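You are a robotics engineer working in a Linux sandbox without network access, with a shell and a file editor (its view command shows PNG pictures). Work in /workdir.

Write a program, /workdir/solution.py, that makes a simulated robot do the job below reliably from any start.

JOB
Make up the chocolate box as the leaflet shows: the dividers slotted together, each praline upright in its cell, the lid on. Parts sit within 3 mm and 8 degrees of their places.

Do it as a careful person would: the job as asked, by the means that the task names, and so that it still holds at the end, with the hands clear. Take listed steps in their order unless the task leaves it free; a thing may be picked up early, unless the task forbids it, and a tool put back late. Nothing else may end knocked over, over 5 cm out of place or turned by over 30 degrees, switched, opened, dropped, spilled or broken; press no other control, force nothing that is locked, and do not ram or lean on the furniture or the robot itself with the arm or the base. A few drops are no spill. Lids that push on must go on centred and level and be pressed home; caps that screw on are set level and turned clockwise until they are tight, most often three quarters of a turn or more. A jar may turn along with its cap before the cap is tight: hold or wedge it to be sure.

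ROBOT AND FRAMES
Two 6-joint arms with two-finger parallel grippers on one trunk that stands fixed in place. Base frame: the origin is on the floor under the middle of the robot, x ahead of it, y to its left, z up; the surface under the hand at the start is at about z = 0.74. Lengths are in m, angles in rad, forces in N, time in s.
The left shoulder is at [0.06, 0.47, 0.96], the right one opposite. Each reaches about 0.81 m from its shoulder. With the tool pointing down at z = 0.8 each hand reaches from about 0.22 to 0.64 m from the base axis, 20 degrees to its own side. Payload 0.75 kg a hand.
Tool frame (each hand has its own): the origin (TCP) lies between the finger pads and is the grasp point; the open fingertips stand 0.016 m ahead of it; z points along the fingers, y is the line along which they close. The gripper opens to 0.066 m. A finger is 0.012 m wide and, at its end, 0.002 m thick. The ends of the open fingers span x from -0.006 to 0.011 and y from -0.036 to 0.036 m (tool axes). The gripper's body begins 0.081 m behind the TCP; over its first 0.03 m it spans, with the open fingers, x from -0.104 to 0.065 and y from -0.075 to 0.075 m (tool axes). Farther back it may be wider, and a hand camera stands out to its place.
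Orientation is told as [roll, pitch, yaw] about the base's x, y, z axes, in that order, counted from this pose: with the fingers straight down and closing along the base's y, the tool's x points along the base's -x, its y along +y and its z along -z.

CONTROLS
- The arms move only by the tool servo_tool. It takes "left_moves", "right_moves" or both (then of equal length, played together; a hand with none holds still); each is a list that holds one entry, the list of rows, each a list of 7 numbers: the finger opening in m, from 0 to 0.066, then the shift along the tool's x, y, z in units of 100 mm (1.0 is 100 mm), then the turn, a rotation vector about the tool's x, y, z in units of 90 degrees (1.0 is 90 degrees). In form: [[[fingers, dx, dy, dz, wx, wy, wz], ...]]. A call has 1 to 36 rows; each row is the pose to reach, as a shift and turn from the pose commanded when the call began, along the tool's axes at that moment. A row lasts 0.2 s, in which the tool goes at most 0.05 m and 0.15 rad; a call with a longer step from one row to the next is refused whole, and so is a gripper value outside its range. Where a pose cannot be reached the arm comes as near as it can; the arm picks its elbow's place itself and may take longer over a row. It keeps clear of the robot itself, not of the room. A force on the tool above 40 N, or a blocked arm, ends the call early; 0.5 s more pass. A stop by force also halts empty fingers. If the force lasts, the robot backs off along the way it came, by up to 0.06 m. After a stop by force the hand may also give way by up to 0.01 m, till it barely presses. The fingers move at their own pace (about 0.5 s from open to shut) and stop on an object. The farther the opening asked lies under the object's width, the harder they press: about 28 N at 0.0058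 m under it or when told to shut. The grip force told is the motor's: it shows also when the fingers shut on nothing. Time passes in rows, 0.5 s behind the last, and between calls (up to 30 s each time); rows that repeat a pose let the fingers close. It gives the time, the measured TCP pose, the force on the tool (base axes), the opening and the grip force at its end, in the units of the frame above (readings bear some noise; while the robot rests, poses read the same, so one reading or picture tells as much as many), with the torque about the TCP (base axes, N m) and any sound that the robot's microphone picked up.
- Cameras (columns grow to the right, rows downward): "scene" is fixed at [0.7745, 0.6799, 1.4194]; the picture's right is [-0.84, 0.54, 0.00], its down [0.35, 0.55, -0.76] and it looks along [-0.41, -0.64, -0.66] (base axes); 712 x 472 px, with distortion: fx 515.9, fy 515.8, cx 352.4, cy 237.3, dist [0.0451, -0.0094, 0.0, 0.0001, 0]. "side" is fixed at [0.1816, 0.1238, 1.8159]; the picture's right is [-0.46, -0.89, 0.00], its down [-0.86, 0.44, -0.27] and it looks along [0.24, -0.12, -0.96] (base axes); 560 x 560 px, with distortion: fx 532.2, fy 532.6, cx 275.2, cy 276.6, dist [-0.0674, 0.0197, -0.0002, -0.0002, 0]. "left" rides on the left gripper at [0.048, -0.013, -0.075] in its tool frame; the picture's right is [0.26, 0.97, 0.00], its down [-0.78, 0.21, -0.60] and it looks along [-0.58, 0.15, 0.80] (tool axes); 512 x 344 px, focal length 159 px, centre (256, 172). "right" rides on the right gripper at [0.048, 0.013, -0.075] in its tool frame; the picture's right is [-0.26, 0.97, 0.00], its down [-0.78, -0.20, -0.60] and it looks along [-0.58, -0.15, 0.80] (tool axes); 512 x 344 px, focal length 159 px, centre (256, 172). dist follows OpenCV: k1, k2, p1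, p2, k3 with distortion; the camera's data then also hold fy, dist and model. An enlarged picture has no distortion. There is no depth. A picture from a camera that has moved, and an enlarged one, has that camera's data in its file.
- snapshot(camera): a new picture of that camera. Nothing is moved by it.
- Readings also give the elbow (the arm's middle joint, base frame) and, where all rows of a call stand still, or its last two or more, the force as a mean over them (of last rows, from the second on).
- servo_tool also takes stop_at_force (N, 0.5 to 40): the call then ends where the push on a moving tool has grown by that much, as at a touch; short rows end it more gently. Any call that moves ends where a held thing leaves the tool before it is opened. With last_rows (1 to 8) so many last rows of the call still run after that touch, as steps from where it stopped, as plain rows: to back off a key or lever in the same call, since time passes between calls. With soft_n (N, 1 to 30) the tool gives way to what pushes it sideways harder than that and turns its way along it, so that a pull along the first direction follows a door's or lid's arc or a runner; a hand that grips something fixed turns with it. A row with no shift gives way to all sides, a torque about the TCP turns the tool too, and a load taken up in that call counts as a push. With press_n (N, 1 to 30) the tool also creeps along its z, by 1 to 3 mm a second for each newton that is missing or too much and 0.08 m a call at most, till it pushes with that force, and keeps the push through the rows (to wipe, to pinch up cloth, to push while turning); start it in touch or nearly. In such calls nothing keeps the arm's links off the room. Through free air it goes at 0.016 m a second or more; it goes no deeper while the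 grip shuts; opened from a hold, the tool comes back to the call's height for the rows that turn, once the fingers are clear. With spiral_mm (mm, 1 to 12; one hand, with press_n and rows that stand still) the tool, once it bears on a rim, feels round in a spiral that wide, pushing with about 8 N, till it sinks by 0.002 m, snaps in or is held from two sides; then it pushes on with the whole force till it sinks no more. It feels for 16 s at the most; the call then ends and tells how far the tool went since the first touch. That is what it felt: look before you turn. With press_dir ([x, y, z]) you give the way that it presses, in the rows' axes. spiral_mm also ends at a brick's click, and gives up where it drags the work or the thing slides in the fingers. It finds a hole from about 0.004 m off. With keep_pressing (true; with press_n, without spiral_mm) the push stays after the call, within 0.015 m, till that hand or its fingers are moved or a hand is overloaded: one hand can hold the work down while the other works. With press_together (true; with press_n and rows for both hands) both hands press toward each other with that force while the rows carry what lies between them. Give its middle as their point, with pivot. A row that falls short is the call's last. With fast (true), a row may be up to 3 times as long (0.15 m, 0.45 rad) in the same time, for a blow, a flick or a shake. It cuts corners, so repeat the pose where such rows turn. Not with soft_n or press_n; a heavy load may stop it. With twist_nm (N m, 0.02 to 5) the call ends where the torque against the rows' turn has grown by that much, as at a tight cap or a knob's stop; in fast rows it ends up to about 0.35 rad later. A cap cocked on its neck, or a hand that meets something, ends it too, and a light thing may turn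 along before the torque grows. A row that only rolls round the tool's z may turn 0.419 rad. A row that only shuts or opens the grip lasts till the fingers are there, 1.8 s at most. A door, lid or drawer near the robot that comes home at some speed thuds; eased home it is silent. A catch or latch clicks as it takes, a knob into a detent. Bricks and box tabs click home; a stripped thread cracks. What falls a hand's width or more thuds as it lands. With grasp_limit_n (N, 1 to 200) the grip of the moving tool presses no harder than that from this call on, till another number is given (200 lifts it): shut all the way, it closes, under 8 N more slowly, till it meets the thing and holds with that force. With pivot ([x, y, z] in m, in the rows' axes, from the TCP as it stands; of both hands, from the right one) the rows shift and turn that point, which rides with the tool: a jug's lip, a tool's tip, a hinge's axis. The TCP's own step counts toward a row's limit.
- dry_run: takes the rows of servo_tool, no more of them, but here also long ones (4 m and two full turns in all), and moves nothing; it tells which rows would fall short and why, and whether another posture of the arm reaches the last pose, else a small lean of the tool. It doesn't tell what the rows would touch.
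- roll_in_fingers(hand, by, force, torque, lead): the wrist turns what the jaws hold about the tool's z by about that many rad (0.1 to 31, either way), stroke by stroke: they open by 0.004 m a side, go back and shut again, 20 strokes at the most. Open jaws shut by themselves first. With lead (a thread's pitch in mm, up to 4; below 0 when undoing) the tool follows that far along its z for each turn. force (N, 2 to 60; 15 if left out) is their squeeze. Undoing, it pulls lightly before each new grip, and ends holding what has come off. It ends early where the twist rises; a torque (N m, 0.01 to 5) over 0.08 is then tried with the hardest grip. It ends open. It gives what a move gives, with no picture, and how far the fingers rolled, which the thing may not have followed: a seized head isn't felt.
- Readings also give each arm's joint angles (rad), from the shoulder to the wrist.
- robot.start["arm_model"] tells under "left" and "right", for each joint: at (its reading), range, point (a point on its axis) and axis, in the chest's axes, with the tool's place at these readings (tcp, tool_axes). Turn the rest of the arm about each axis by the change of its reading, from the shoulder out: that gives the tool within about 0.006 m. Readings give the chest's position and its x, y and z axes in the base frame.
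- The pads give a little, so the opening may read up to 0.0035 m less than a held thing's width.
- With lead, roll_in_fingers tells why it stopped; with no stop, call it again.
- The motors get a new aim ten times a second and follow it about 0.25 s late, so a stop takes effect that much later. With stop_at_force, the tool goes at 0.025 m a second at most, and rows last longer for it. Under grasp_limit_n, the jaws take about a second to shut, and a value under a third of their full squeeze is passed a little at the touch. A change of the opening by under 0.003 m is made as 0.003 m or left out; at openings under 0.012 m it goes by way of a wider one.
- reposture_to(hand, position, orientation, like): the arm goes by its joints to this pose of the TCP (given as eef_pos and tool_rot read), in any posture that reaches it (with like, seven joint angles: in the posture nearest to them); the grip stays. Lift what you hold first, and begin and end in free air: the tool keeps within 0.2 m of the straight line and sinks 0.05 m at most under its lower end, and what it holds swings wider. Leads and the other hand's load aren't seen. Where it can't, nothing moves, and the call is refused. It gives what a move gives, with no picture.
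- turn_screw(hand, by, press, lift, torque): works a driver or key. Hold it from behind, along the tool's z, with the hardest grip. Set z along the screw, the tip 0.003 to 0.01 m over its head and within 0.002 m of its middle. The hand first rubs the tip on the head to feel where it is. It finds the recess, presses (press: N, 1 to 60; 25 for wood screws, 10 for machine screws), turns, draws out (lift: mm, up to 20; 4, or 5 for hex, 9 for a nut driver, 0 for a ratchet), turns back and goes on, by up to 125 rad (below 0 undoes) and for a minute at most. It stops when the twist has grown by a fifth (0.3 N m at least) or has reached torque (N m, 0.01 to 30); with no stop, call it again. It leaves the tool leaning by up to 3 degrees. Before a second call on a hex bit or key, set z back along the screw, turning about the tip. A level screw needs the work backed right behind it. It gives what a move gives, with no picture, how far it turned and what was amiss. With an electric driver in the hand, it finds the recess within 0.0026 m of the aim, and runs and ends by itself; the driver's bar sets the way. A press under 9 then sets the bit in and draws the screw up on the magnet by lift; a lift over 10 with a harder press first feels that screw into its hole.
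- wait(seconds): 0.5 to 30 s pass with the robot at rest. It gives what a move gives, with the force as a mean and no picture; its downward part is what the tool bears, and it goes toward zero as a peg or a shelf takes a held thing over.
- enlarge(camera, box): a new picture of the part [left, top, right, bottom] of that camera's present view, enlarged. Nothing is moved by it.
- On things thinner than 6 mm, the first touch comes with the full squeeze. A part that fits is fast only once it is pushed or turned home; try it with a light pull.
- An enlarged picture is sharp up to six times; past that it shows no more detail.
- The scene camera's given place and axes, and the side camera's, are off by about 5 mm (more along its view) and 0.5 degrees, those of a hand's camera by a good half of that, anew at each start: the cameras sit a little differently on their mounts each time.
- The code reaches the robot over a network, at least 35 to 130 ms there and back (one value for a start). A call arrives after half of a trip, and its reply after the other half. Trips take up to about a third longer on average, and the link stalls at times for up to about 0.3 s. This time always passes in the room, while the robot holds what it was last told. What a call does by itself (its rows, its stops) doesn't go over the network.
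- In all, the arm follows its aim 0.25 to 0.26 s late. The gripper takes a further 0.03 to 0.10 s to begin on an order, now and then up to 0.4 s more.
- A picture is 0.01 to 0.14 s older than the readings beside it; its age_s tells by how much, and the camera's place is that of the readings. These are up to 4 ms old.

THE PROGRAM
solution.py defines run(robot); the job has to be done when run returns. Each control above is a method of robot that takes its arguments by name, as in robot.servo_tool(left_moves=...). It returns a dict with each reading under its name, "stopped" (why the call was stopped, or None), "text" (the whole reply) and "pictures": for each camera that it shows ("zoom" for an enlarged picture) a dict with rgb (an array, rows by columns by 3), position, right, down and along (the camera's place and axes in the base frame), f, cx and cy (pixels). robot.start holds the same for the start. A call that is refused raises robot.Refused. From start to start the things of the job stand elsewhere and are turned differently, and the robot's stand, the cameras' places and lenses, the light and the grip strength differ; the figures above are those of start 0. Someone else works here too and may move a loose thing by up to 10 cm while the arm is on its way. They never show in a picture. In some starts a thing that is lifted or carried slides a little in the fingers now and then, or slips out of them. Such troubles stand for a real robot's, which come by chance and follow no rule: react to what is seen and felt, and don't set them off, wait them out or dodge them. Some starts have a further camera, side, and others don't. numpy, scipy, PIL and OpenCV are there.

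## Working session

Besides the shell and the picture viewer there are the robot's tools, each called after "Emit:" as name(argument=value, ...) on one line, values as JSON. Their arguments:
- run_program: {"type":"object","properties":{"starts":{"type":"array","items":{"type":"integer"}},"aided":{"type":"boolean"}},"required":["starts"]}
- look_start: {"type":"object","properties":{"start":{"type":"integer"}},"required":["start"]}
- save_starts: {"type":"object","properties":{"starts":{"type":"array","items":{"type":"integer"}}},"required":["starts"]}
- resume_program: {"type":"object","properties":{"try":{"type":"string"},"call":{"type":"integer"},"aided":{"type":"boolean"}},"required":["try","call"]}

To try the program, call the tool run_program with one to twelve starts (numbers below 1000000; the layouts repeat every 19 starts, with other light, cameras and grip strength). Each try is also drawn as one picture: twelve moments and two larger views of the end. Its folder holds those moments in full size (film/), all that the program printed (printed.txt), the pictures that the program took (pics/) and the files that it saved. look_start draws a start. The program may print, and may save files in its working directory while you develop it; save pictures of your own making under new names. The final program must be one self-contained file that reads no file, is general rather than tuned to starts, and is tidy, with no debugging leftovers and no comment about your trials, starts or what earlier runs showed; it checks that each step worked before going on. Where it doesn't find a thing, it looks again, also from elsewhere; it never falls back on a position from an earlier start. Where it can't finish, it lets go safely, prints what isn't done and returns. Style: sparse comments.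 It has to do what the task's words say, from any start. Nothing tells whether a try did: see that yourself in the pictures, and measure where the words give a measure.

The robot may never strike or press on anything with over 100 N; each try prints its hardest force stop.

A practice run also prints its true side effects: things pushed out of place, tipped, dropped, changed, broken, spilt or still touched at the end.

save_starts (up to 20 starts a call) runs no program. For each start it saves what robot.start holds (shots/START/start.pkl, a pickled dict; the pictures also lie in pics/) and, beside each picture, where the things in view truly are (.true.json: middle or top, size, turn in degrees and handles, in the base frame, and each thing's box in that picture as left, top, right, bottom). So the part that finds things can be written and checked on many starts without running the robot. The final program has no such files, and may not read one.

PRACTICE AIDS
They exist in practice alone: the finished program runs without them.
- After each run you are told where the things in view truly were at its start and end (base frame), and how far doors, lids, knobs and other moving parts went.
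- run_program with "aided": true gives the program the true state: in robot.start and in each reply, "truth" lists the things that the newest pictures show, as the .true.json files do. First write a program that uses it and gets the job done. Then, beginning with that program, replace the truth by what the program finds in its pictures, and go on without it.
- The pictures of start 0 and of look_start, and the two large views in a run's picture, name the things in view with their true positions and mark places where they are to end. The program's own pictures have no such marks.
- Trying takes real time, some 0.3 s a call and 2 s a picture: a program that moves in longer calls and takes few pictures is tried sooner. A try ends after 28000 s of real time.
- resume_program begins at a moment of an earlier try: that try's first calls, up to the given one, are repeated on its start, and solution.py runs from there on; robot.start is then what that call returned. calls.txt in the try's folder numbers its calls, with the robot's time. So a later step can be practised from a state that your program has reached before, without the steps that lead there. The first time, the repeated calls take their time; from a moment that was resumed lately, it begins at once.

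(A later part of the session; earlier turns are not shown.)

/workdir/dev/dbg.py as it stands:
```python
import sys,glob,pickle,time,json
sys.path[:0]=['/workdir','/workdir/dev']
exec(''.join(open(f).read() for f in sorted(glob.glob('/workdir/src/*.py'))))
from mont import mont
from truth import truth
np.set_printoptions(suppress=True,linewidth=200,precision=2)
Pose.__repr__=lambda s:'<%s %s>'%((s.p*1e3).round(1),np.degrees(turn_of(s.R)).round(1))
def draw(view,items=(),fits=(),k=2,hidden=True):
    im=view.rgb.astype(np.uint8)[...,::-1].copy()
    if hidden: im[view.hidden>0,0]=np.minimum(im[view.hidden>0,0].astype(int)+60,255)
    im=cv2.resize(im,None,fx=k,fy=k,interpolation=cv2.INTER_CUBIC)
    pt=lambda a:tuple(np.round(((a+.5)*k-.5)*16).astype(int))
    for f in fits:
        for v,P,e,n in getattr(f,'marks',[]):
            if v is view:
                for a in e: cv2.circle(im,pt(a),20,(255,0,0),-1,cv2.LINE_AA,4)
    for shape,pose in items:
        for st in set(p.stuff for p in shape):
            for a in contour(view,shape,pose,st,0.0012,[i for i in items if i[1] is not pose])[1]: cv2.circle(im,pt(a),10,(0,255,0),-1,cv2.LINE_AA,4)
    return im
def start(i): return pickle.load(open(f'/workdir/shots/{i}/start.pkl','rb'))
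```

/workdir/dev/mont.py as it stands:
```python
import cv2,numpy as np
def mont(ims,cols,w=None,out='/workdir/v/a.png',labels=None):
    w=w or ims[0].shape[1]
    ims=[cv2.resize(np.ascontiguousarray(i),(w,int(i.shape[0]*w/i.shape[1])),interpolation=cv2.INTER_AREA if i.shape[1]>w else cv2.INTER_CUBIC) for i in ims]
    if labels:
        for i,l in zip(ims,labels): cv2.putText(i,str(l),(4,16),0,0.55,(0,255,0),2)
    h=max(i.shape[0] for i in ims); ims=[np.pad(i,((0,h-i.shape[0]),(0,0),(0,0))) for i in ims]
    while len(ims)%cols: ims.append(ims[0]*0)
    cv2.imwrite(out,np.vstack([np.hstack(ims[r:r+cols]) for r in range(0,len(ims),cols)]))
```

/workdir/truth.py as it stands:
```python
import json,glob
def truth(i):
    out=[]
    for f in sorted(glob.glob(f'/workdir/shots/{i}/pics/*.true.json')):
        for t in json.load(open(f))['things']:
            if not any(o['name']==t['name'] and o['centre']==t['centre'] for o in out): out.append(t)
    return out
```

```bash
cd /workdir && cat dev/b.py | head -330
```

```text
import numpy as np, cv2, pickle, time
from scipy.spatial.transform import Rotation as Rot
from scipy.spatial import ConvexHull
from scipy.optimize import least_squares
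np.set_printoptions(suppress=True,linewidth=200,precision=2)
R0=np.diag([-1.,1,-1])
def eul(r): return Rot.from_euler('xyz',r).as_matrix()@R0
def rv(v): return cv2.Rodrigues(np.array(v,float))[0]
def lg(R): return Rot.from_matrix(R).as_rotvec()
def wrap(a,p=2*np.pi): return (a+p/2)%p-p/2
def down(yaw,lean=0): return Rz(yaw)@rv([0,-lean,0])@R0
class Pose:
    def __init__(s,p=(0,0,0),R=np.eye(3)): s.p,s.R=np.array(p,float),np.array(R,float)
    def __matmul__(s,o): return Pose(s.p+s.R@o.p,s.R@o.R) if isinstance(o,Pose) else np.asarray(o)@s.R.T+s.p
    @property
    def inv(s): return Pose(-s.R.T@s.p,s.R.T)
    def __repr__(s): return '<%s %s>'%((s.p*1e3).round(2),np.degrees(lg(s.R)).round(2))
def Rz(a): return rv([0,0,a])
JI=[0,1,3,4,5,6]
def rodr(a,t):
    K=np.array([[0,-a[2],a[1]],[a[2],0,-a[0]],[-a[1],a[0],0]])
    return np.eye(3)+np.sin(t)*K+(1-np.cos(t))*K@K
class Kin:
    def __init__(s,start,side):
        m=start['arm_model'][side]
        c=np.array(start['chest position']); A=np.array(start['chest axes']).T
        c=np.round(c,3); A=np.eye(3)
        s.at=np.array(m['at'])[JI]; s.pt=np.array(m['point'])[JI]@A.T+c
        ax=np.array(m['axis'])[JI]@A.T; s.ax=ax/np.linalg.norm(ax,axis=1)[:,None]
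        s.tcp=A@m['tcp']+c; s.R=Rot.from_matrix(A@np.array(m['tool_axes']).T).as_matrix()
        s.lim=np.array(m['range'])[JI]
    def fk(s,q,jac=False):
        R=np.eye(3); t=np.zeros(3); ax=[];pt=[]
        for a,p,d in zip(s.ax,s.pt,q-s.at):
            ax.append(R@a); pt.append(R@p+t)
            Q=rodr(a,d); t=R@(p-Q@p)+t; R=R@Q
        p=R@s.tcp+t
        if not jac: return p,R@s.R
        ax=np.array(ax)
        return p,R@s.R,np.vstack([np.cross(ax,p-np.array(pt)).T,ax.T])
    def ik(s,p,R,q):
        q=np.array(q,float)
        for _ in range(60):
            p0,Rr,J=s.fk(q,True); e=np.r_[p-p0,lg(R@Rr.T)]
            if np.abs(e).max()<1e-7: break
            d=np.linalg.solve(J.T@J+1e-6*np.eye(6),J.T@e); q+=d*min(1,0.4/np.abs(d).max())
        return q
class Arm:
    def __init__(s,robot,side):
        s.robot,s.side=robot,side; s.K=Kin(robot.start,side); s.read(robot.start); s.cmd=s.at; s.gap=0.066
        s.sh=s.K.pt[1]; s.sg=-1 if side=='left' else 1
    def read(s,r):
        s.at=Pose(r[s.side+'_eef_pos'],eul(r[s.side+'_tool_rot'])); s.r=r; s.q=np.array(r[s.side+'_joint angles'])[JI]; s.F=np.array(r[s.side+'_wrist_force'])
    def solve(s,T):
        w=T.p-0.2*T.R[:,2]-s.sh; h=np.arctan2(w[1],w[0])
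        yaw=np.arctan2(-T.R[0,1],T.R[1,1])
        q=s.K.ik(T.p,T.R,[s.sg*h,0.5,1.3,0,1.3,wrap(s.sg*(h-yaw))]); q[5]=wrap(q[5]); return q
    def send(s,poses,**kw):
        for k in range(0,len(poses),36):
            part=poses[k:k+36]; rel=[s.cmd.inv@T for T in part]
            r=s.robot.servo_tool(**{s.side+'_moves':[[[s.gap,*(d.p*10),*(lg(d.R)/(np.pi/2))] for d in rel]]},**kw)
            s.cmd=part[-1]; s.read(r)
            if r['stopped']: s.cmd=s.at; print('STOP',r['stopped']); break
        return r
    def line(s,T,step=0.03,hold=0,**kw):
        a=s.cmd; w=lg(T.R@a.R.T)
        n=int(max(1,np.ceil(np.linalg.norm(T.p-a.p)/step),np.ceil(np.linalg.norm(w)/0.13)))
        return s.send([Pose(a.p+(T.p-a.p)*k/n,rv(w*k/n)@a.R) for k in list(range(1,n+1))+[n]*hold],**kw)
    def swing(s,T,hold=0):
        a=s.K.ik(s.cmd.p,s.cmd.R,s.q); b=s.solve(T)
        for n in range(1,100):
            P=[Pose(*s.K.fk(a+(b-a)*k/n)) for k in range(n+1)]
            if all(np.linalg.norm(x.p-y.p)<0.04 and np.linalg.norm(lg(x.R.T@y.R))<0.14 for x,y in zip(P,P[1:])): break
        return s.send(P[1:]+P[-1:]*hold)
    def shift(s,d,**kw): return s.line(Pose(s.cmd.p+d,s.cmd.R),**kw)
    def reach(s,T,tol=0.001,n=4):
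        for k in range(n):
            e=T.p-s.at.p
            if np.linalg.norm(e)<tol: break
            s.line(Pose(s.cmd.p+e,T.R@s.at.R.T@s.cmd.R),step=0.01)
    def grip(s,gap,**kw): s.gap=gap; return s.send([s.cmd],**kw)
    def show(s,tag=''):
        print(tag,'t',s.r['t'],'at',(s.at.p*1e3).round(1),'err',((s.at.p-s.cmd.p)*1e3).round(1),np.degrees(lg(s.at.R@s.cmd.R.T)).round(1),'F',s.F,'gap',s.r[s.side+'_finger_gap'],s.r[s.side+'_grip_force'])
Z={}
def shot(robot,cam,name,P=None,half=None):
    if P is None: r=robot.snapshot(camera=cam); pic=r['pictures'][cam]; LAST[cam]=pic
    else:
        v=View(LAST[cam]); u=v.project(np.array(P)); h=min(max(half*v.f/(v.pose.inv@np.array(P))[2],10),v.w/2); hh=h*v.h/v.w
        u=np.clip(u,[h,hh],[v.w-h,v.h-hh])
        r=robot.enlarge(camera=cam,box=[int(u[0]-h),int(u[1]-hh),int(u[0]+h),int(u[1]+hh)]); pic=r['pictures']['zoom']
    Z[name]=dict(pic,cam=cam,**{k:v for k,v in r.items() if k!='pictures'}); return View(pic)
LAST={}
class View:
    def __init__(s,pic):
        s.rgb=pic['rgb'].astype(np.float32)
        s.pose=Pose(pic['position'],Rot.from_matrix(np.array([pic['right'],pic['down'],pic['along']]).T).as_matrix())
        s.f=pic['f']; s.c=np.array([pic['cx'],pic['cy']]); s.h,s.w=s.rgb.shape[:2]
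    def project(s,P):
        q=s.pose.inv@P
        return q[...,:2]/np.maximum(q[...,2:],1e-4)*s.f+s.c-PIX
    def rays(s,u):
        x=(np.asarray(u)+PIX-s.c)/s.f
        return np.concatenate([x,np.ones(x.shape[:-1]+(1,))],-1)@s.pose.R.T
    def at(s,u):
        u=np.asarray(u,np.float32); m=u.reshape(-1,u.shape[-2],2)
        return cv2.remap(s.rgb,m[...,0],m[...,1],cv2.INTER_LINEAR,borderMode=cv2.BORDER_REPLICATE).reshape(u.shape[:-1]+(3,))
PIX=0.5
RED,CREAM,GOLD=1,2,3
class Shape:
    def __init__(s,blocks):
        s.lo=np.array([b[0] for b in blocks])*1e-3; s.hi=np.array([b[1] for b in blocks])*1e-3; s.mat=np.array([b[2] for b in blocks])
        e=[]
        for lo,hi in zip(s.lo,s.hi):
            for k in range(3):
                for a in (lo,hi):
                    for b in (lo,hi):
                        p=np.empty(3); p[(k+1)%3]=a[(k+1)%3]; p[(k+2)%3]=b[(k+2)%3]; q=p.copy(); p[k]=lo[k]; q[k]=hi[k]; e.append((p,q))
        s.edges=np.array(e)
    def samples(s,step):
        P,D=[],[]
        for p,q in s.edges:
            L=np.linalg.norm(q-p); n=max(1,int(round(L/step)))
            P.append(p+(q-p)*((np.arange(n)+.5)/n)[:,None]); D.append(np.tile((q-p)/L,(n,1)))
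        return np.vstack(P),np.vstack(D)
    def cast(s,pose,o,d):
        o=pose.inv@o; d=d@pose.R; d=np.where(np.abs(d)<1e-9,1e-9,d)[:,None]
        a,b=(s.lo-o)/d,(s.hi-o)/d
        t0,t1=np.minimum(a,b).max(-1),np.maximum(a,b).min(-1)
        t=np.where((t0<t1)&(t0>0),t0,np.inf); k=t.argmin(1); t=t.min(1)
        return t,np.where(np.isfinite(t),s.mat[k],0)
def box_shape(L=81.5,W=41.5,H=30,w=2.5,fl=4.4):
    return Shape([((-L,-W,0),(L,-W+w,H),RED),((-L,W-w,0),(L,W,H),RED),((-L,-W+w,0),(-L+w,W-w,H),RED),((L-w,-W+w,0),(L,W-w,H),RED),((-L+w,-W+w,0),(L-w,W-w,fl),CREAM)])
def chroma(c):
    l=np.log(c+12.)
    return l[...,0]-l[...,1],l[...,1]-l[...,2]
def likeness(c,mat):
    a,b=chroma(c)
    if mat==RED: return np.clip((a-0.35)/0.45,0,1)
    return np.clip((b-0.42)/0.3,0,1)*np.clip((0.8-a)/0.2,0,1)
def contour(view,shape,pose,mat,step,others=()):
    P,D=shape.samples(step); W=pose@P
    z=(view.pose.inv@W)[:,2]
    u=view.project(W); t=view.project(W+D@pose.R.T*1e-4)-u; ln=np.linalg.norm(t,axis=1)
    ok=(z>0.02)&(ln>0.15e-4*view.f/np.maximum(z,.02))&(u>3).all(1)&(u<[view.w-4,view.h-4]).all(1)
    P,u,t,z=P[ok],u[ok],t[ok]/ln[ok,None],z[ok]; n=np.c_[-t[:,1],t[:,0]]
    side=[]
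    for sg in (-1,1):
        d=view.rays(u+sg*n*(2e-5*view.f/z)[:,None]); T,M=shape.cast(pose,view.pose.p,d)
        for sh,po in others:
            T2,M2=sh.cast(po,view.pose.p,d); M=np.where(T2<T,M2,M); T=np.minimum(T,T2)
        side.append((T,M))
    (Ta,Ma),(Tb,Mb)=side
    ok=((Ma==mat)!=(Mb==mat))&(np.minimum(Ta,Tb)>z-6e-4)
    n=np.where((Ma==mat)[:,None],n,-n)
    return P[ok],u[ok],n[ok],z[ok]
def find_edges(view,u,n,mat,reach):
    g=2.0; k=int(np.ceil(reach+g+1))*2; x=np.arange(-k,k+1)*.5; t=np.c_[-n[:,1],n[:,0]]
    pts=u[:,None]+x[None,:,None]*n[:,None]
    c=sum(view.at(pts+a*t[:,None]) for a in (-1,0,1))/3
    like=likeness(c,mat); m=int(g*2); sl=lambda A,o:A[:,m+1+o:A.shape[1]-m-1+o]
    xs=x[m+1:-m-1]
    grad=np.linalg.norm(sl(c,1)-sl(c,-1),axis=-1)
    lit=sl(c,m).max(-1)>62
    drop=np.maximum(sl(like,-m),sl(like,-m//2))-sl(like,m)
    score=np.where(drop>0.35,drop*np.minimum(grad,60),0)*np.exp(-0.5*(xs/(reach*.9))**2)
    j=score.argmax(1); i=np.arange(len(u)); ok=(score[i,j]>3)&lit[i,j]
    j=j+m+1; win=c[i[:,None],j[:,None]+np.arange(-m-1,m+2)]
    d=win[:,-2]-win[:,1]; pr=((win-win[:,1:2])*d[:,None]).sum(-1)/((d*d).sum(-1)[:,None]+1e-6)
    gr=np.maximum(pr[:,2:]-pr[:,:-2],0); gr=np.maximum(gr-0.35*gr.max(1,keepdims=True),0)
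    off=x[j]+(gr*np.arange(-m,m+1)*.5).sum(1)/(gr.sum(1)+1e-6)
    e=u+off[:,None]*n
    return off,ok&(e>2).all(1)&(e<[view.w-3,view.h-3]).all(1)
def fit(views,shape,pose,mat,sig,reaches=(8,4,2,1),step=0.002,others=(),dbg=None):
    prior=pose; Wp=1/np.array(sig)
    for reach in reaches:
        obs=[]; total=0
        for v in views:
            P,u,n,z=contour(v,shape,pose,mat,step,others)
            if not len(P): continue
            off,ok=find_edges(v,u,n,mat,max(2.,reach*1e-3*v.f/np.median(z))); total+=len(P)
            obs.append((v,P[ok],(u+off[:,None]*n)[ok],n[ok]))
        if sum(len(o[1]) for o in obs)<8: return pose,0.,np.eye(6)
        for it in range(8):
            A,r,px=[],[],[]
            for v,P,e,n in obs:
                q=v.pose.inv@(pose@P); z=q[:,2]
                g=np.c_[n,-(n*q[:,:2]).sum(1)/z]@v.pose.R.T@pose.R
                A.append(np.c_[g,np.cross(P,g)]); r.append(((e-v.project(pose@P))*n).sum(1)*z/v.f); px.append(z/v.f)
            A,r,px=np.vstack(A),np.concatenate(r),np.concatenate(px)
            sd=np.hypot(0.3*px,1e-4); sc=np.maximum(1.5*sd,reach*1e-3*0.5*0.7**it)
            w=1/(1+(r/sc)**2)**2/sd**2*0.25
            rel=pose.inv@prior; H=A.T@(A*w[:,None])+np.diag(Wp**2)
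            d=np.linalg.solve(H,A.T@(w*r)+Wp**2*np.r_[rel.p,lg(rel.R)])
            pose=pose@Pose(d[:3],rv(d[3:]))
    if dbg is not None: dbg.update(obs=obs,r=r,px=px)
    return pose,(np.abs(r)<2.5*sd).sum()/total,np.linalg.inv(H)
def draw(view,items,obs=None,k=2):
    im=cv2.resize(view.rgb.astype(np.uint8)[...,::-1],None,fx=k,fy=k,interpolation=cv2.INTER_CUBIC)
    for shape,pose,mat in items:
        P,u,n,z=contour(view,shape,pose,mat,0.001)
        for a in u: cv2.circle(im,tuple(np.round(((a+.5)*k-.5)*16).astype(int)),8,(0,255,0),-1,cv2.LINE_AA,4)
    for v,P,e,n in obs or []:
        if v is view:
            for a in e: cv2.circle(im,tuple(np.round(((a+.5)*k-.5)*16).astype(int)),12,(255,0,0),-1,cv2.LINE_AA,4)
    return im
```

View /workdir/start0/pics/000_scene.png

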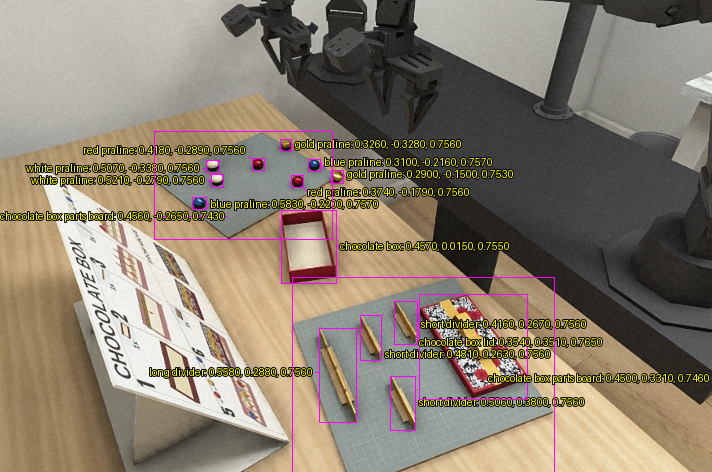

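```bash
cd /workdir && cat dev/t4.py dev/t5.py dev/t6.py; cat solution.py | tail -70; ls runs; python3 -c "
from truth import truth
for t in truth(0): print(t)"
```

```text
from b import *
S=box_shape()
ends={4:(.382,.134,138),9:(.372,.074,141),17:(.375,.027,-37)}
out={}
def seed(K,side,T):
    sg=-1 if side=='left' else 1; w=T.p-0.2*T.R[:,2]-K.pt[1]; h=np.arctan2(w[1],w[0]); yaw=np.arctan2(-T.R[0,1],T.R[1,1])
    return [sg*h,0.5,1.3,0,1.3,wrap(sg*(h-yaw))]
for st,(x,y,a) in ends.items():
    Z=pickle.load(open(f'../runs/007_start{st}/z.pkl','rb')); B=Pose([x,y,.74],Rz(np.radians(a)))
    for nm,side in (('L','left'),('R','right')):
        K=Kin(Z['start'],side); D=[]; s0=pickle.load(open(f'../shots/{st}/start.pkl','rb')); X0=Pose(s0[side+'_eef_pos'],eul(s0[side+'_tool_rot'])).inv@View(s0['pictures'][side]).pose
        for k in range(22):
            z=Z[f'{nm}{k}']; v=View(z); vn=View(Z[f'{nm}{k}n'])
            p,q,C=fit([vn],S,B,RED,[.02,.02,.02,.02,.02,.1],reaches=(25,15,8,4))
            p,q,C=fit([v],S,p,RED,[.02,.02,.02,.1,.1,.1],reaches=(8,4,2,1,1))
            T=v.pose@X0.inv
            if q>0.6: D.append((T,K.ik(T.p,T.R,seed(K,side,T)),v.pose,v.pose.inv@p,C,q,0))
        out[st,side]=(K,B,D)
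        X=np.array([np.r_[(d[0].inv@d[2]).p*1e3,np.degrees(lg((d[0].inv@d[2]).R))] for d in D])
        E=np.array([np.r_[((d[2]@d[3]).p-B.p)*1e3,np.degrees(lg((d[2]@d[3]).R@B.R.T))] for d in D])
        print(st,side,len(D),'raw err mean',E.mean(0),'sd',E.std(0))
pickle.dump(out,open('cal.pkl','wb'))
from b import *
out=pickle.load(open('cal.pkl','rb'))
for (st,side),(K,B,D) in out.items():
  for flex in (0,1):
    X=D[0][0].inv@D[0][2]
    def res(x):
        Xm=Pose(X.p+x[6:9],rv(x[9:12])@X.R); Bm=Pose(B.p+[x[12],x[13],0],Rz(x[14])@B.R); r=[]
        for T,q,cam,Bc,C,_,F in D:
            p,R,J=K.fk(q,True); ax=J[3:].T
            g1=np.linalg.norm((p-0.15*R[:,2]-K.pt[1])[:2])-0.4
            el=K.pt[1]+np.linalg.norm(K.pt[2]-K.pt[1])*0; g2=np.sin(q[1]+q[2])-0.9; g4=np.cross(R[:,2],[0,0,-1])@ax[4]
            dq=x[:6]+flex*np.array([0,x[15]*g1,x[16]*g2,x[18]*np.cross(R[:,2],[0,0,-1])@ax[3],x[17]*g4,0])
            e=Bm.inv@(Pose(*K.fk(q+dq))@Xm@Bc)
            r.append(np.r_[e.p*1e3,np.degrees(lg(e.R))])
        res.r=np.array(r)
        return np.r_[(res.r/[.7,.7,.7,.3,.3,.2]).ravel(),x[:6]/.04,x[6:9]/.003,x[9:12]/.006,x[12:14]/.0004,x[14]/.005,x[15:]/.1]
    s=least_squares(res,np.zeros(19),loss='soft_l1',x_scale=0.01); res(s.x); x=s.x
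    print(st,side,flex,'dq',np.degrees(x[:6]),'mount',x[6:9]*1e3,np.degrees(x[9:12]),'flex',np.degrees(x[15:]),'res',1.48*np.median(np.abs(res.r),0))
from dbg import *
mount={(4,'left'):([2.59,.51,-1.17],[.12,-.08,.03]),(4,'right'):([-3.05,.6,-2.38],[.16,.16,.03]),(9,'left'):([1.59,-.67,-.94],[0,.05,-.03]),(9,'right'):([-2,.49,-2.39],[-.19,.35,.03]),(17,'left'):([.64,2.1,-1.15],[-.04,.14,-.04]),(17,'right'):([-.32,1.62,-.99],[.13,-.05,-.06])}
def tips(g,x):
    x0,x1,t,a,b,c,T=x
    return [Part([(xx,s*(g/2+y),16) for xx in (x0,x1) for y in (0,t)]+[(xx,s*(g/2+y),-14) for xx in (x0-a,x1+b) for y in (c,T)],DARK) for s in (-1,1)]
D={}
for (st,side),(mp,mr) in mount.items():
    Z=pickle.load(open(f'../runs/007_start{st}/z.pkl','rb')); s0=start(st)
    X=Pose(s0[side+'_eef_pos'],Rotation.from_euler('xyz',s0[side+'_tool_rot']).as_matrix()@pointing_down(0)).inv@View(s0['pictures'][side]).pose
    D[st,side]=[]
    for g in (0.066,0.04,0.02):
        v=View(Z[f'f{side}{g}']); v.pose=Pose(X.p+np.array(mp)*MM,turn(np.array(mr)*DEG)@X.R)
        v.hidden[:]=1; v.paint(v.hidden,np.array([(x,y,z) for x in (-16,20) for y in (-48,48) for z in (0,22)])*MM,0)
        D[st,side].append((v,min(g*1e3,65.9)))
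def cost(x,show=False):
    r=[]
    for k,vs in D.items():
        for v,g in vs:
            f=Fit([v],tips(g,x),Pose(),[DARK],[.004]*3+[1e-4]*3,reach=(3,1.5),step=0.7*MM) if g>60 else None
            if f: p=f.pose
            f=Fit([v],tips(g,x),p,[DARK],[1e-6]*6,reach=(1,),step=0.7*MM); m=f.misses()[1]*1e3
            r.append(np.mean(np.minimum(np.abs(m),.6)))
            if show and g>60: print(k,p,round(f.share,2),r[-1]); IM.append(draw(v,[(tips(g,x),p)],[f],1))
    return np.mean(r)
from scipy.optimize import minimize
x0=np.array([-3,8.5,1.5,11,9,1.2,13])
s=minimize(cost,x0,method='Nelder-Mead',options=dict(maxfev=220,initial_simplex=np.vstack([x0,x0+np.eye(7)*1.0])))
IM=[];print(s.x,cost(s.x,True)); mont(IM,3)
    return off,ok&(e>2).all(1)&(e<[view.w-3,view.h-3]).all(1)
def fit(views,shape,pose,mat,sig,reaches=(8,4,2,1),step=0.002,others=(),dbg=None):
    prior=pose; Wp=1/np.array(sig)
    for reach in reaches:
        obs=[]; total=0
        for v in views:
            P,u,n,z=contour(v,shape,pose,mat,step,others)
            if not len(P): continue
            off,ok=find_edges(v,u,n,mat,max(2.,reach*1e-3*v.f/np.median(z))); total+=len(P)
            obs.append((v,P[ok],(u+off[:,None]*n)[ok],n[ok]))
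        if sum(len(o[1]) for o in obs)<8: return pose,0.,np.eye(6)
        for it in range(8):
            A,r,px=[],[],[]
            for v,P,e,n in obs:
                q=v.pose.inv@(pose@P); z=q[:,2]
                g=np.c_[n,-(n*q[:,:2]).sum(1)/z]@v.pose.R.T@pose.R
                A.append(np.c_[g,np.cross(P,g)]); r.append(((e-v.project(pose@P))*n).sum(1)*z/v.f); px.append(z/v.f)
            A,r,px=np.vstack(A),np.concatenate(r),np.concatenate(px)
            sd=np.hypot(0.3*px,1e-4); sc=np.maximum(1.5*sd,reach*1e-3*0.5*0.7**it)
            w=1/(1+(r/sc)**2)**2/sd**2*0.25
            rel=pose.inv@prior; H=A.T@(A*w[:,None])+np.diag(Wp**2)
            d=np.linalg.solve(H,A.T@(w*r)+Wp**2*np.r_[rel.p,lg(rel.R)])
            pose=pose@Pose(d[:3],rv(d[3:]))
    if dbg is not None: dbg.update(obs=obs,r=r,px=px)
    return pose,(np.abs(r)<2.5*sd).sum()/total,np.linalg.inv(H)
def draw(view,items,obs=None,k=2):
    im=cv2.resize(view.rgb.astype(np.uint8)[...,::-1],None,fx=k,fy=k,interpolation=cv2.INTER_CUBIC)
    for shape,pose,mat in items:
        P,u,n,z=contour(view,shape,pose,mat,0.001)
        for a in u: cv2.circle(im,tuple(np.round(((a+.5)*k-.5)*16).astype(int)),8,(0,255,0),-1,cv2.LINE_AA,4)
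    for v,P,e,n in obs or []:
        if v is view:
            for a in e: cv2.circle(im,tuple(np.round(((a+.5)*k-.5)*16).astype(int)),12,(255,0,0),-1,cv2.LINE_AA,4)
    return im
def run(robot):
    T={t['name']:t for t in robot.start['truth']}
    L=Arm(robot,'left'); Rr=Arm(robot,'right')
    b=np.array(T['chocolate box']['centre']); by=np.radians(T['chocolate box']['yaw'])
    Rr.swing(Pose([0.3,-0.4,0.95],down(0)))
    h=np.arctan2(*(b-L.sh)[1::-1]); e=np.array([np.cos(h),np.sin(h),0])
    best=None
    for k in range(4):
        n=Rz(by+k*np.pi/2)@[1,0,0]; t=Rz(np.pi/2)@n; t*=np.sign(t@e)
        hl,ht=(0.0802,0.025) if k%2==0 else (0.0402,0.05)
        p=b+n*hl-t*ht*(k%2); d=np.linalg.norm((p-0.2*t*0.25-L.sh)[:2])
        if k%2==1 and (best is None or d<best[0]): best=(d,p,np.arctan2(t[1],t[0]))
    d,p,yaw=best; print('wall',d,p,yaw); p[2]=0.772
    G=Pose(p,down(yaw,0.25)); L.gap=0.03
    L.swing(Pose(p+[0,0,0.06]-0.02*e,G.R)); L.line(Pose(p+[0,0,0.003],G.R),step=0.015); L.reach(G); L.show('at wall')
    L.grip(0); L.show('grip'); shot(robot,'left','g0')
    L.shift([0,0,0.04],step=0.015); L.show('lift'); shot(robot,'left','g1')
    B0=Pose(b,Rz(by)); ny=by+wrap(np.radians(-40)-by,np.pi); B1=Pose([0.37,b[1]-0.02,b[2]],Rz(ny)); G1=B1@B0.inv@G
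    L.line(Pose(G1.p+[0,0,0.04],G1.R),step=0.02); L.line(G1,step=0.008); L.show('down'); shot(robot,'left','g2'); L.grip(0.03); L.shift([0,0,0.07])
    L.gap=0.066
    rs=np.random.RandomState(1)
    for A,nm in ((L,'L'),(Rr,'R')):
        k=0
        while k<22:
            yaw=(-0.7 if A is L else 0.9)+rs.uniform(-1.6,1.6); lean=rs.uniform(-0.1,0.55); dist=rs.uniform(0.16,0.28)
            R=down(yaw,lean); a=rs.uniform(0.15,0.3)
            p=B1.p-R@(np.array([-np.sin(a),0,np.cos(a)])*dist+[0.048,0,-0.075])
            W=p-0.2*R[:,2]-A.sh
            if np.linalg.norm(W)>0.57 or p[2]<0.82 or p[0]>0.5: continue
            A.swing(Pose(p,R),hold=1); shot(robot,A.side,f'{nm}{k}n'); shot(robot,A.side,f'{nm}{k}',B1.p,0.13); k+=1
        A.shift([0,0,0.05]); A.swing(Pose([0.3,-0.4*A.sg,0.95],down(0)))
    for g in (0.066,0.04,0.02,0.0):
        for A in (L,Rr):
            A.grip(g); shot(robot,A.side,f'f{A.side}{g}n'); shot(robot,A.side,f'f{A.side}{g}',A.at@np.array([0,0,0.01]),0.06)
    Z['B1']=(B1.p,B1.R); Z['start']={k:v for k,v in robot.start.items() if k!='pictures'}
    pickle.dump(Z,open('z.pkl','wb'))
002_start3
003_start2
004_start11
004_start15
005_start11
006_start15
007_start17
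007_start4
007_start9
{'name': 'chocolate box', 'centre': [0.457, 0.015, 0.755], 'size': [0.163, 0.083, 0.03], 'yaw': -112.0, 'tilt': 0, 'foot_top_z': [0.74, 0.77], 'box': [162, 91, 245, 164]}
{'name': 'long divider', 'centre': [0.558, 0.288, 0.756], 'size': [0.157, 0.002, 0.021], 'yaw': -102.0, 'tilt': 0, 'foot_top_z': [0.746, 0.767], 'box': [275, 173, 309, 191]}
{'name': 'short divider', 'centre': [0.506, 0.38, 0.756], 'size': [0.077, 0.002, 0.021], 'yaw': -102.0, 'tilt': 0, 'foot_top_z': [0.746, 0.767]}
{'name': 'short divider', 'centre': [0.481, 0.263, 0.756], 'size': [0.077, 0.002, 0.021], 'yaw': -102.0, 'tilt': 0, 'foot_top_z': [0.746, 0.767], 'box': [288, 154, 304, 165]}
{'name': 'short divider', 'centre': [0.416, 0.267, 0.756], 'size': [0.077, 0.002, 0.021], 'yaw': -102.0, 'tilt': 0, 'foot_top_z': [0.746, 0.767], 'box': [300, 130, 328, 147]}
{'name': 'red praline', 'centre': [0.374, -0.179, 0.756], 'size': [0.026, 0.026, 0.021], 'yaw': -118.0, 'tilt': 0, 'foot_top_z': [0.746, 0.767], 'box': [87, 55, 108, 73]}
{'name': 'gold praline', 'centre': [0.29, -0.15, 0.753], 'size': [0.026, 0.026, 0.02], 'yaw': -178.0, 'tilt': 25, 'foot_top_z': [0.738, 0.769], 'box': [87, 0, 112, 18]}
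{'name': 'blue praline', 'centre': [0.31, -0.216, 0.757], 'size': [0.026, 0.026, 0.023], 'yaw': -153.0, 'tilt': 0, 'foot_top_z': [0.746, 0.769], 'box': [43, 0, 70, 22]}
{'name': 'white praline', 'centre': [0.507, -0.338, 0.756], 'size': [0.026, 0.026, 0.021], 'yaw': 77.0, 'tilt': 0, 'foot_top_z': [0.746, 0.767], 'box': [27, 110, 48, 123]}
{'name': 'blue praline', 'centre': [0.583, -0.22, 0.757], 'size': [0.026, 0.026, 0.023], 'yaw': -34.0, 'tilt': 0, 'foot_top_z': [0.746, 0.769]}
{'name': 'white praline', 'centre': [0.521, -0.279, 0.756], 'size': [0.026, 0.026, 0.021], 'yaw': 93.0, 'tilt': 0, 'foot_top_z': [0.746, 0.767], 'box': [62, 122, 79, 127]}
{'name': 'gold praline', 'centre': [0.326, -0.328, 0.756], 'size': [0.026, 0.026, 0.02], 'yaw': 179.0, 'tilt': 0, 'foot_top_z': [0.746, 0.766]}
{'name': 'red praline', 'centre': [0.418, -0.289, 0.756], 'size': [0.026, 0.026, 0.021], 'yaw': 136.0, 'tilt': 0, 'foot_top_z': [0.746, 0.767], 'box': [28, 67, 53, 84]}
{'name': 'chocolate box lid', 'centre': [0.354, 0.351, 0.765], 'size': [0.168, 0.088, 0.038], 'yaw': -102.0, 'tilt': 0, 'foot_top_z': [0.746, 0.784], 'box': [318, 82, 408, 153]}
{'name': 'chocolate box parts board', 'centre': [0.456, -0.265, 0.743], 'size': [0.28, 0.3, 0.006], 'yaw': -77.0, 'tilt': 0, 'foot_top_z': [0.74, 0.746], 'box': [0, 0, 147, 128]}
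{'name': 'chocolate box parts board', 'centre': [0.45, 0.331, 0.746], 'size': [0.28, 0.3, 0.012], 'yaw': -102.0, 'tilt': 0, 'foot_top_z': [0.74, 0.752], 'box': [256, 63, 422, 199]}
```

```bash
cd /workdir/dev && cat > u1.py <<'E'
from dbg import *
Z=pickle.load(open('../runs/006_start15/z.pkl','rb'))
print(list(Z))
ks=[k for k in Z if 'divider' in k or 'lid' in k or 'fin' in k]
mont([Z[k]['rgb'][...,::-1] for k in ks],4,w=480,labels=ks)
E
python3 u1.py
```

```text
['leaf0', 'leaf1', 'leaf2', 'long divider0', 'long divider1', 'long divider2', 'short divider0', 'short divider1', 'short divider2', 'lid0', 'lid1', 'lid2', 'fin0', 'own0', 'fin1', 'own1', 'fin2', 'own2', 'fin3', 'own3']
```

View /workdir/v/a.png

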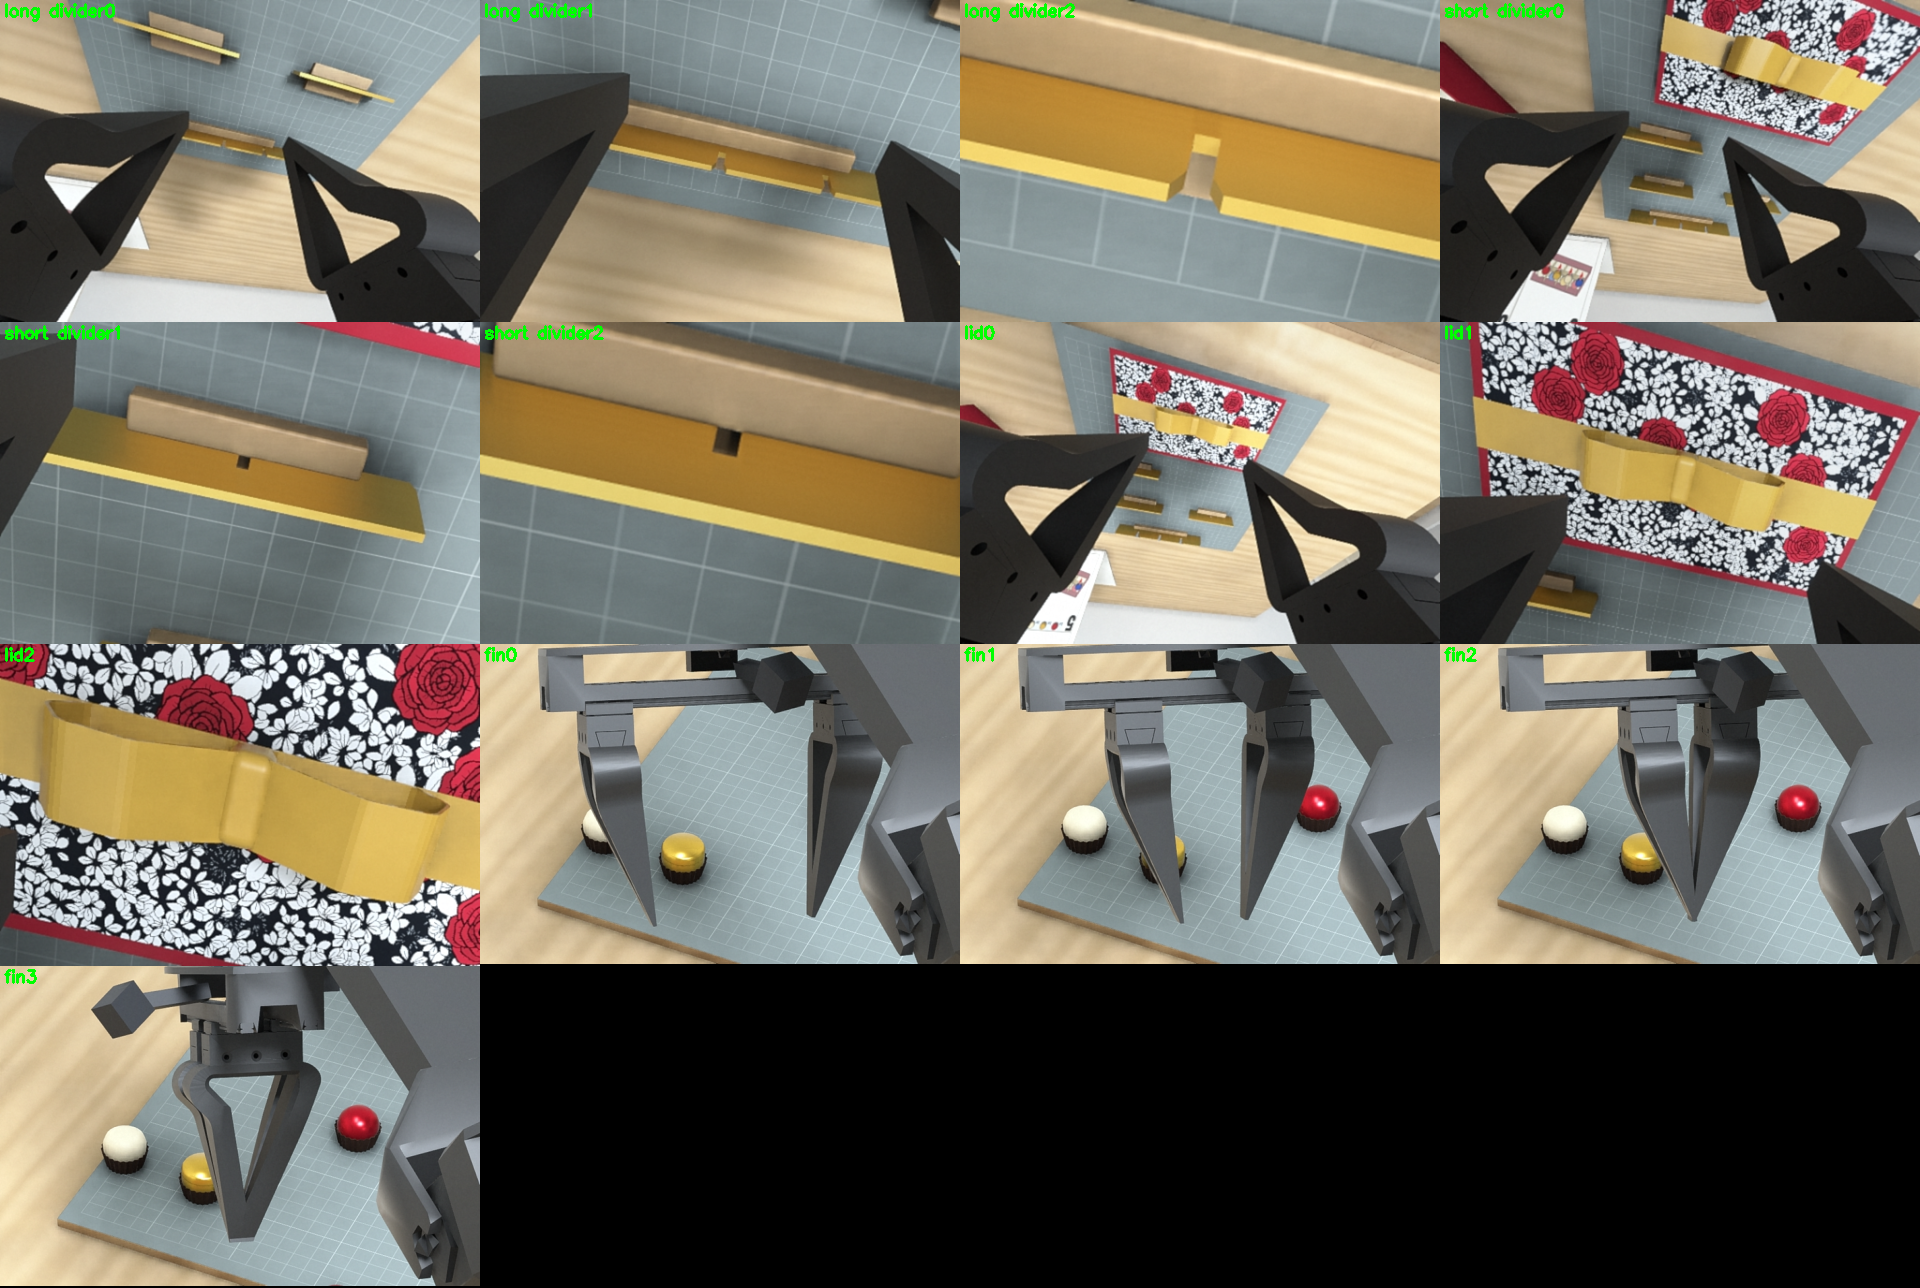

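```bash
cd /workdir/dev && cat > u1.py <<'E'
from dbg import *
Z=pickle.load(open('../runs/007_start4/z.pkl','rb'))
ks=['L0','L3','R2','g1','fleft0.066','fleft0.02','fright0.066','fright0.066n','fright0.0n']
ims=[np.clip(Z[k]['rgb'][...,::-1]*(2.2 if k[0]=='f' and k[-1]!='n' else 1),0,255).astype(np.uint8) for k in ks]
mont(ims,3,w=660,labels=ks)
for i in range(19):
    s=start(i); print(i,np.round(s['pictures']['scene']['position'],2),np.round(s['pictures']['side']['position'],2),s['left_eef_pos'],s['right_eef_pos'],s['chest position'])
print(s['arm_model']['left'])
E
python3 u1.py
```

```text
0 [0.77 0.68 1.42] [0.18 0.12 1.82] [0.3349, 0.1112, 1.0301] [0.35, -0.2271, 0.9786] [0.0, 0.0001, 0.96]
1 [0.26 0.91 1.86] [0.38 0.05 1.87] [0.2793, 0.0703, 1.0557] [0.4179, -0.3003, 1.0585] [0.0, -0.0001, 0.9599]
2 [ 0.83 -0.65  1.35] [0.22 0.24 1.77] [0.3474, 0.0591, 1.0068] [0.3785, -0.2736, 1.0306] [0.0001, 0.0, 0.9599]
3 [0.11 1.11 1.54] [0.19 0.1  1.78] [0.2675, 0.11, 1.0647] [0.372, -0.1883, 0.9844] [-0.0, 0.0001, 0.96]
4 [0.07 0.8  1.46] [0.39 0.28 1.84] [0.3126, 0.1652, 1.0628] [0.3277, -0.1294, 1.0025] [0.0001, 0.0002, 0.96]
5 [0.13 0.77 1.41] [0.18 0.2  1.79] [0.2805, 0.0691, 1.0691] [0.3525, -0.2238, 1.0768] [-0.0, 0.0, 0.96]
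6 [0.28 0.85 1.37] [ 0.66 -0.14  1.78] [0.367, 0.1995, 1.0128] [0.3267, -0.1321, 1.0051] [-0.0, -0.0, 0.9597]
7 [0.37 0.97 1.38] [0.43 0.39 1.82] [0.3532, 0.2234, 1.0554] [0.3443, -0.0741, 0.9931] [-0.0001, 0.0001, 0.9601]
8 [0.03 0.78 1.36] [0.18 0.11 1.77] [0.322, 0.1437, 1.0097] [0.3089, -0.1712, 1.0564] [0.0001, -0.0, 0.9602]
9 [-0.14 -0.41  1.4 ] [0.72 0.12 1.77] [0.3427, 0.0833, 1.0093] [0.3755, -0.1795, 0.9935] [0.0, 0.0001, 0.9598]
10 [ 0.83 -0.53  1.56] [ 0.27 -0.27  1.79] [0.3309, 0.1215, 1.03] [0.3666, -0.198, 0.9867] [0.0, 0.0002, 0.96]
11 [ 0.72 -0.54  1.94] [-0.03  0.05  2.16] [0.4136, 0.2162, 0.9954] [0.3357, -0.1088, 1.032] [-0.0001, -0.0001, 0.9603]
12 [0.56 0.65 1.6 ] [0.13 0.48 2.07] [0.3166, 0.156, 1.032] [0.2698, -0.1009, 1.0613] [0.0001, -0.0, 0.96]
13 [-0.28  1.03  1.53] [0.32 0.19 1.85] [0.3284, 0.1316, 1.0396] [0.3708, -0.1904, 0.9878] [0.0001, 0.0001, 0.96]
14 [0.27 0.79 1.4 ] [0.09 0.08 1.8 ] [0.2772, 0.0819, 1.0813] [0.3426, -0.2396, 1.0829] [-0.0, -0.0001, 0.9599]
15 [0.17 0.78 1.51] [0.46 0.13 1.82] [0.36, 0.2109, 1.0583] [0.3466, -0.0628, 1.0018] [0.0, 0.0, 0.9602]
16 [ 0.78 -0.54  1.5 ] [0.1  0.29 1.8 ] [0.3359, 0.1058, 0.9797] [0.3713, -0.19, 1.0056] [0.0, 0.0, 0.9599]
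17 [ 0.75 -0.55  1.53] [0.18 0.28 1.8 ] [0.3337, 0.1132, 1.0009] [0.3648, -0.2024, 1.0341] [-0.0001, -0.0, 0.96]
18 [0.05 0.84 1.38] [0.29 0.37 1.79] [0.3654, 0.2017, 1.013] [0.2766, -0.0811, 1.0736] [-0.0, 0.0001, 0.9602]
{'at': [0.721, 0.17628, 0.0, 1.5022, -0.00052, 1.47847, 0.71698], 'range': [[-3.05433, 3.05433], [-1.81514, 1.22173], [0.0, 0.0], [0.03491, 3.10669], [-3.05433, 3.05433], [-1.8326, 2.19911], [-3.05433, 3.05433]], 'point': [[0.06, 0.47, -0.048], [0.06, 0.47, 0.0], [0.06, 0.47, 0.0], [0.1435, 0.3966, 0.2849], [0.2929, 0.2653, 0.2634], [0.3676, 0.1997, 0.2527], [0.3664, 0.2008, 0.148]], 'axis': [[0.0, 0.0, -1.0], [0.6601, 0.7512, 0.0], [0.0, 0.0, 0.0], [0.6601, 0.7512, 0.0], [-0.7468, 0.6563, 0.1074], [0.6602, 0.7511, 0.0005], [0.0112, -0.0105, 0.9999]], 'slides': [False, False, False, False, False, False, False], 'tcp': [0.3654, 0.2018, 0.053], 'tool_axes': [[-0.9999, 0.0032, 0.0104], [0.0033, 0.9999, 0.0105], [-0.0104, 0.0105, -0.9999]]}
```

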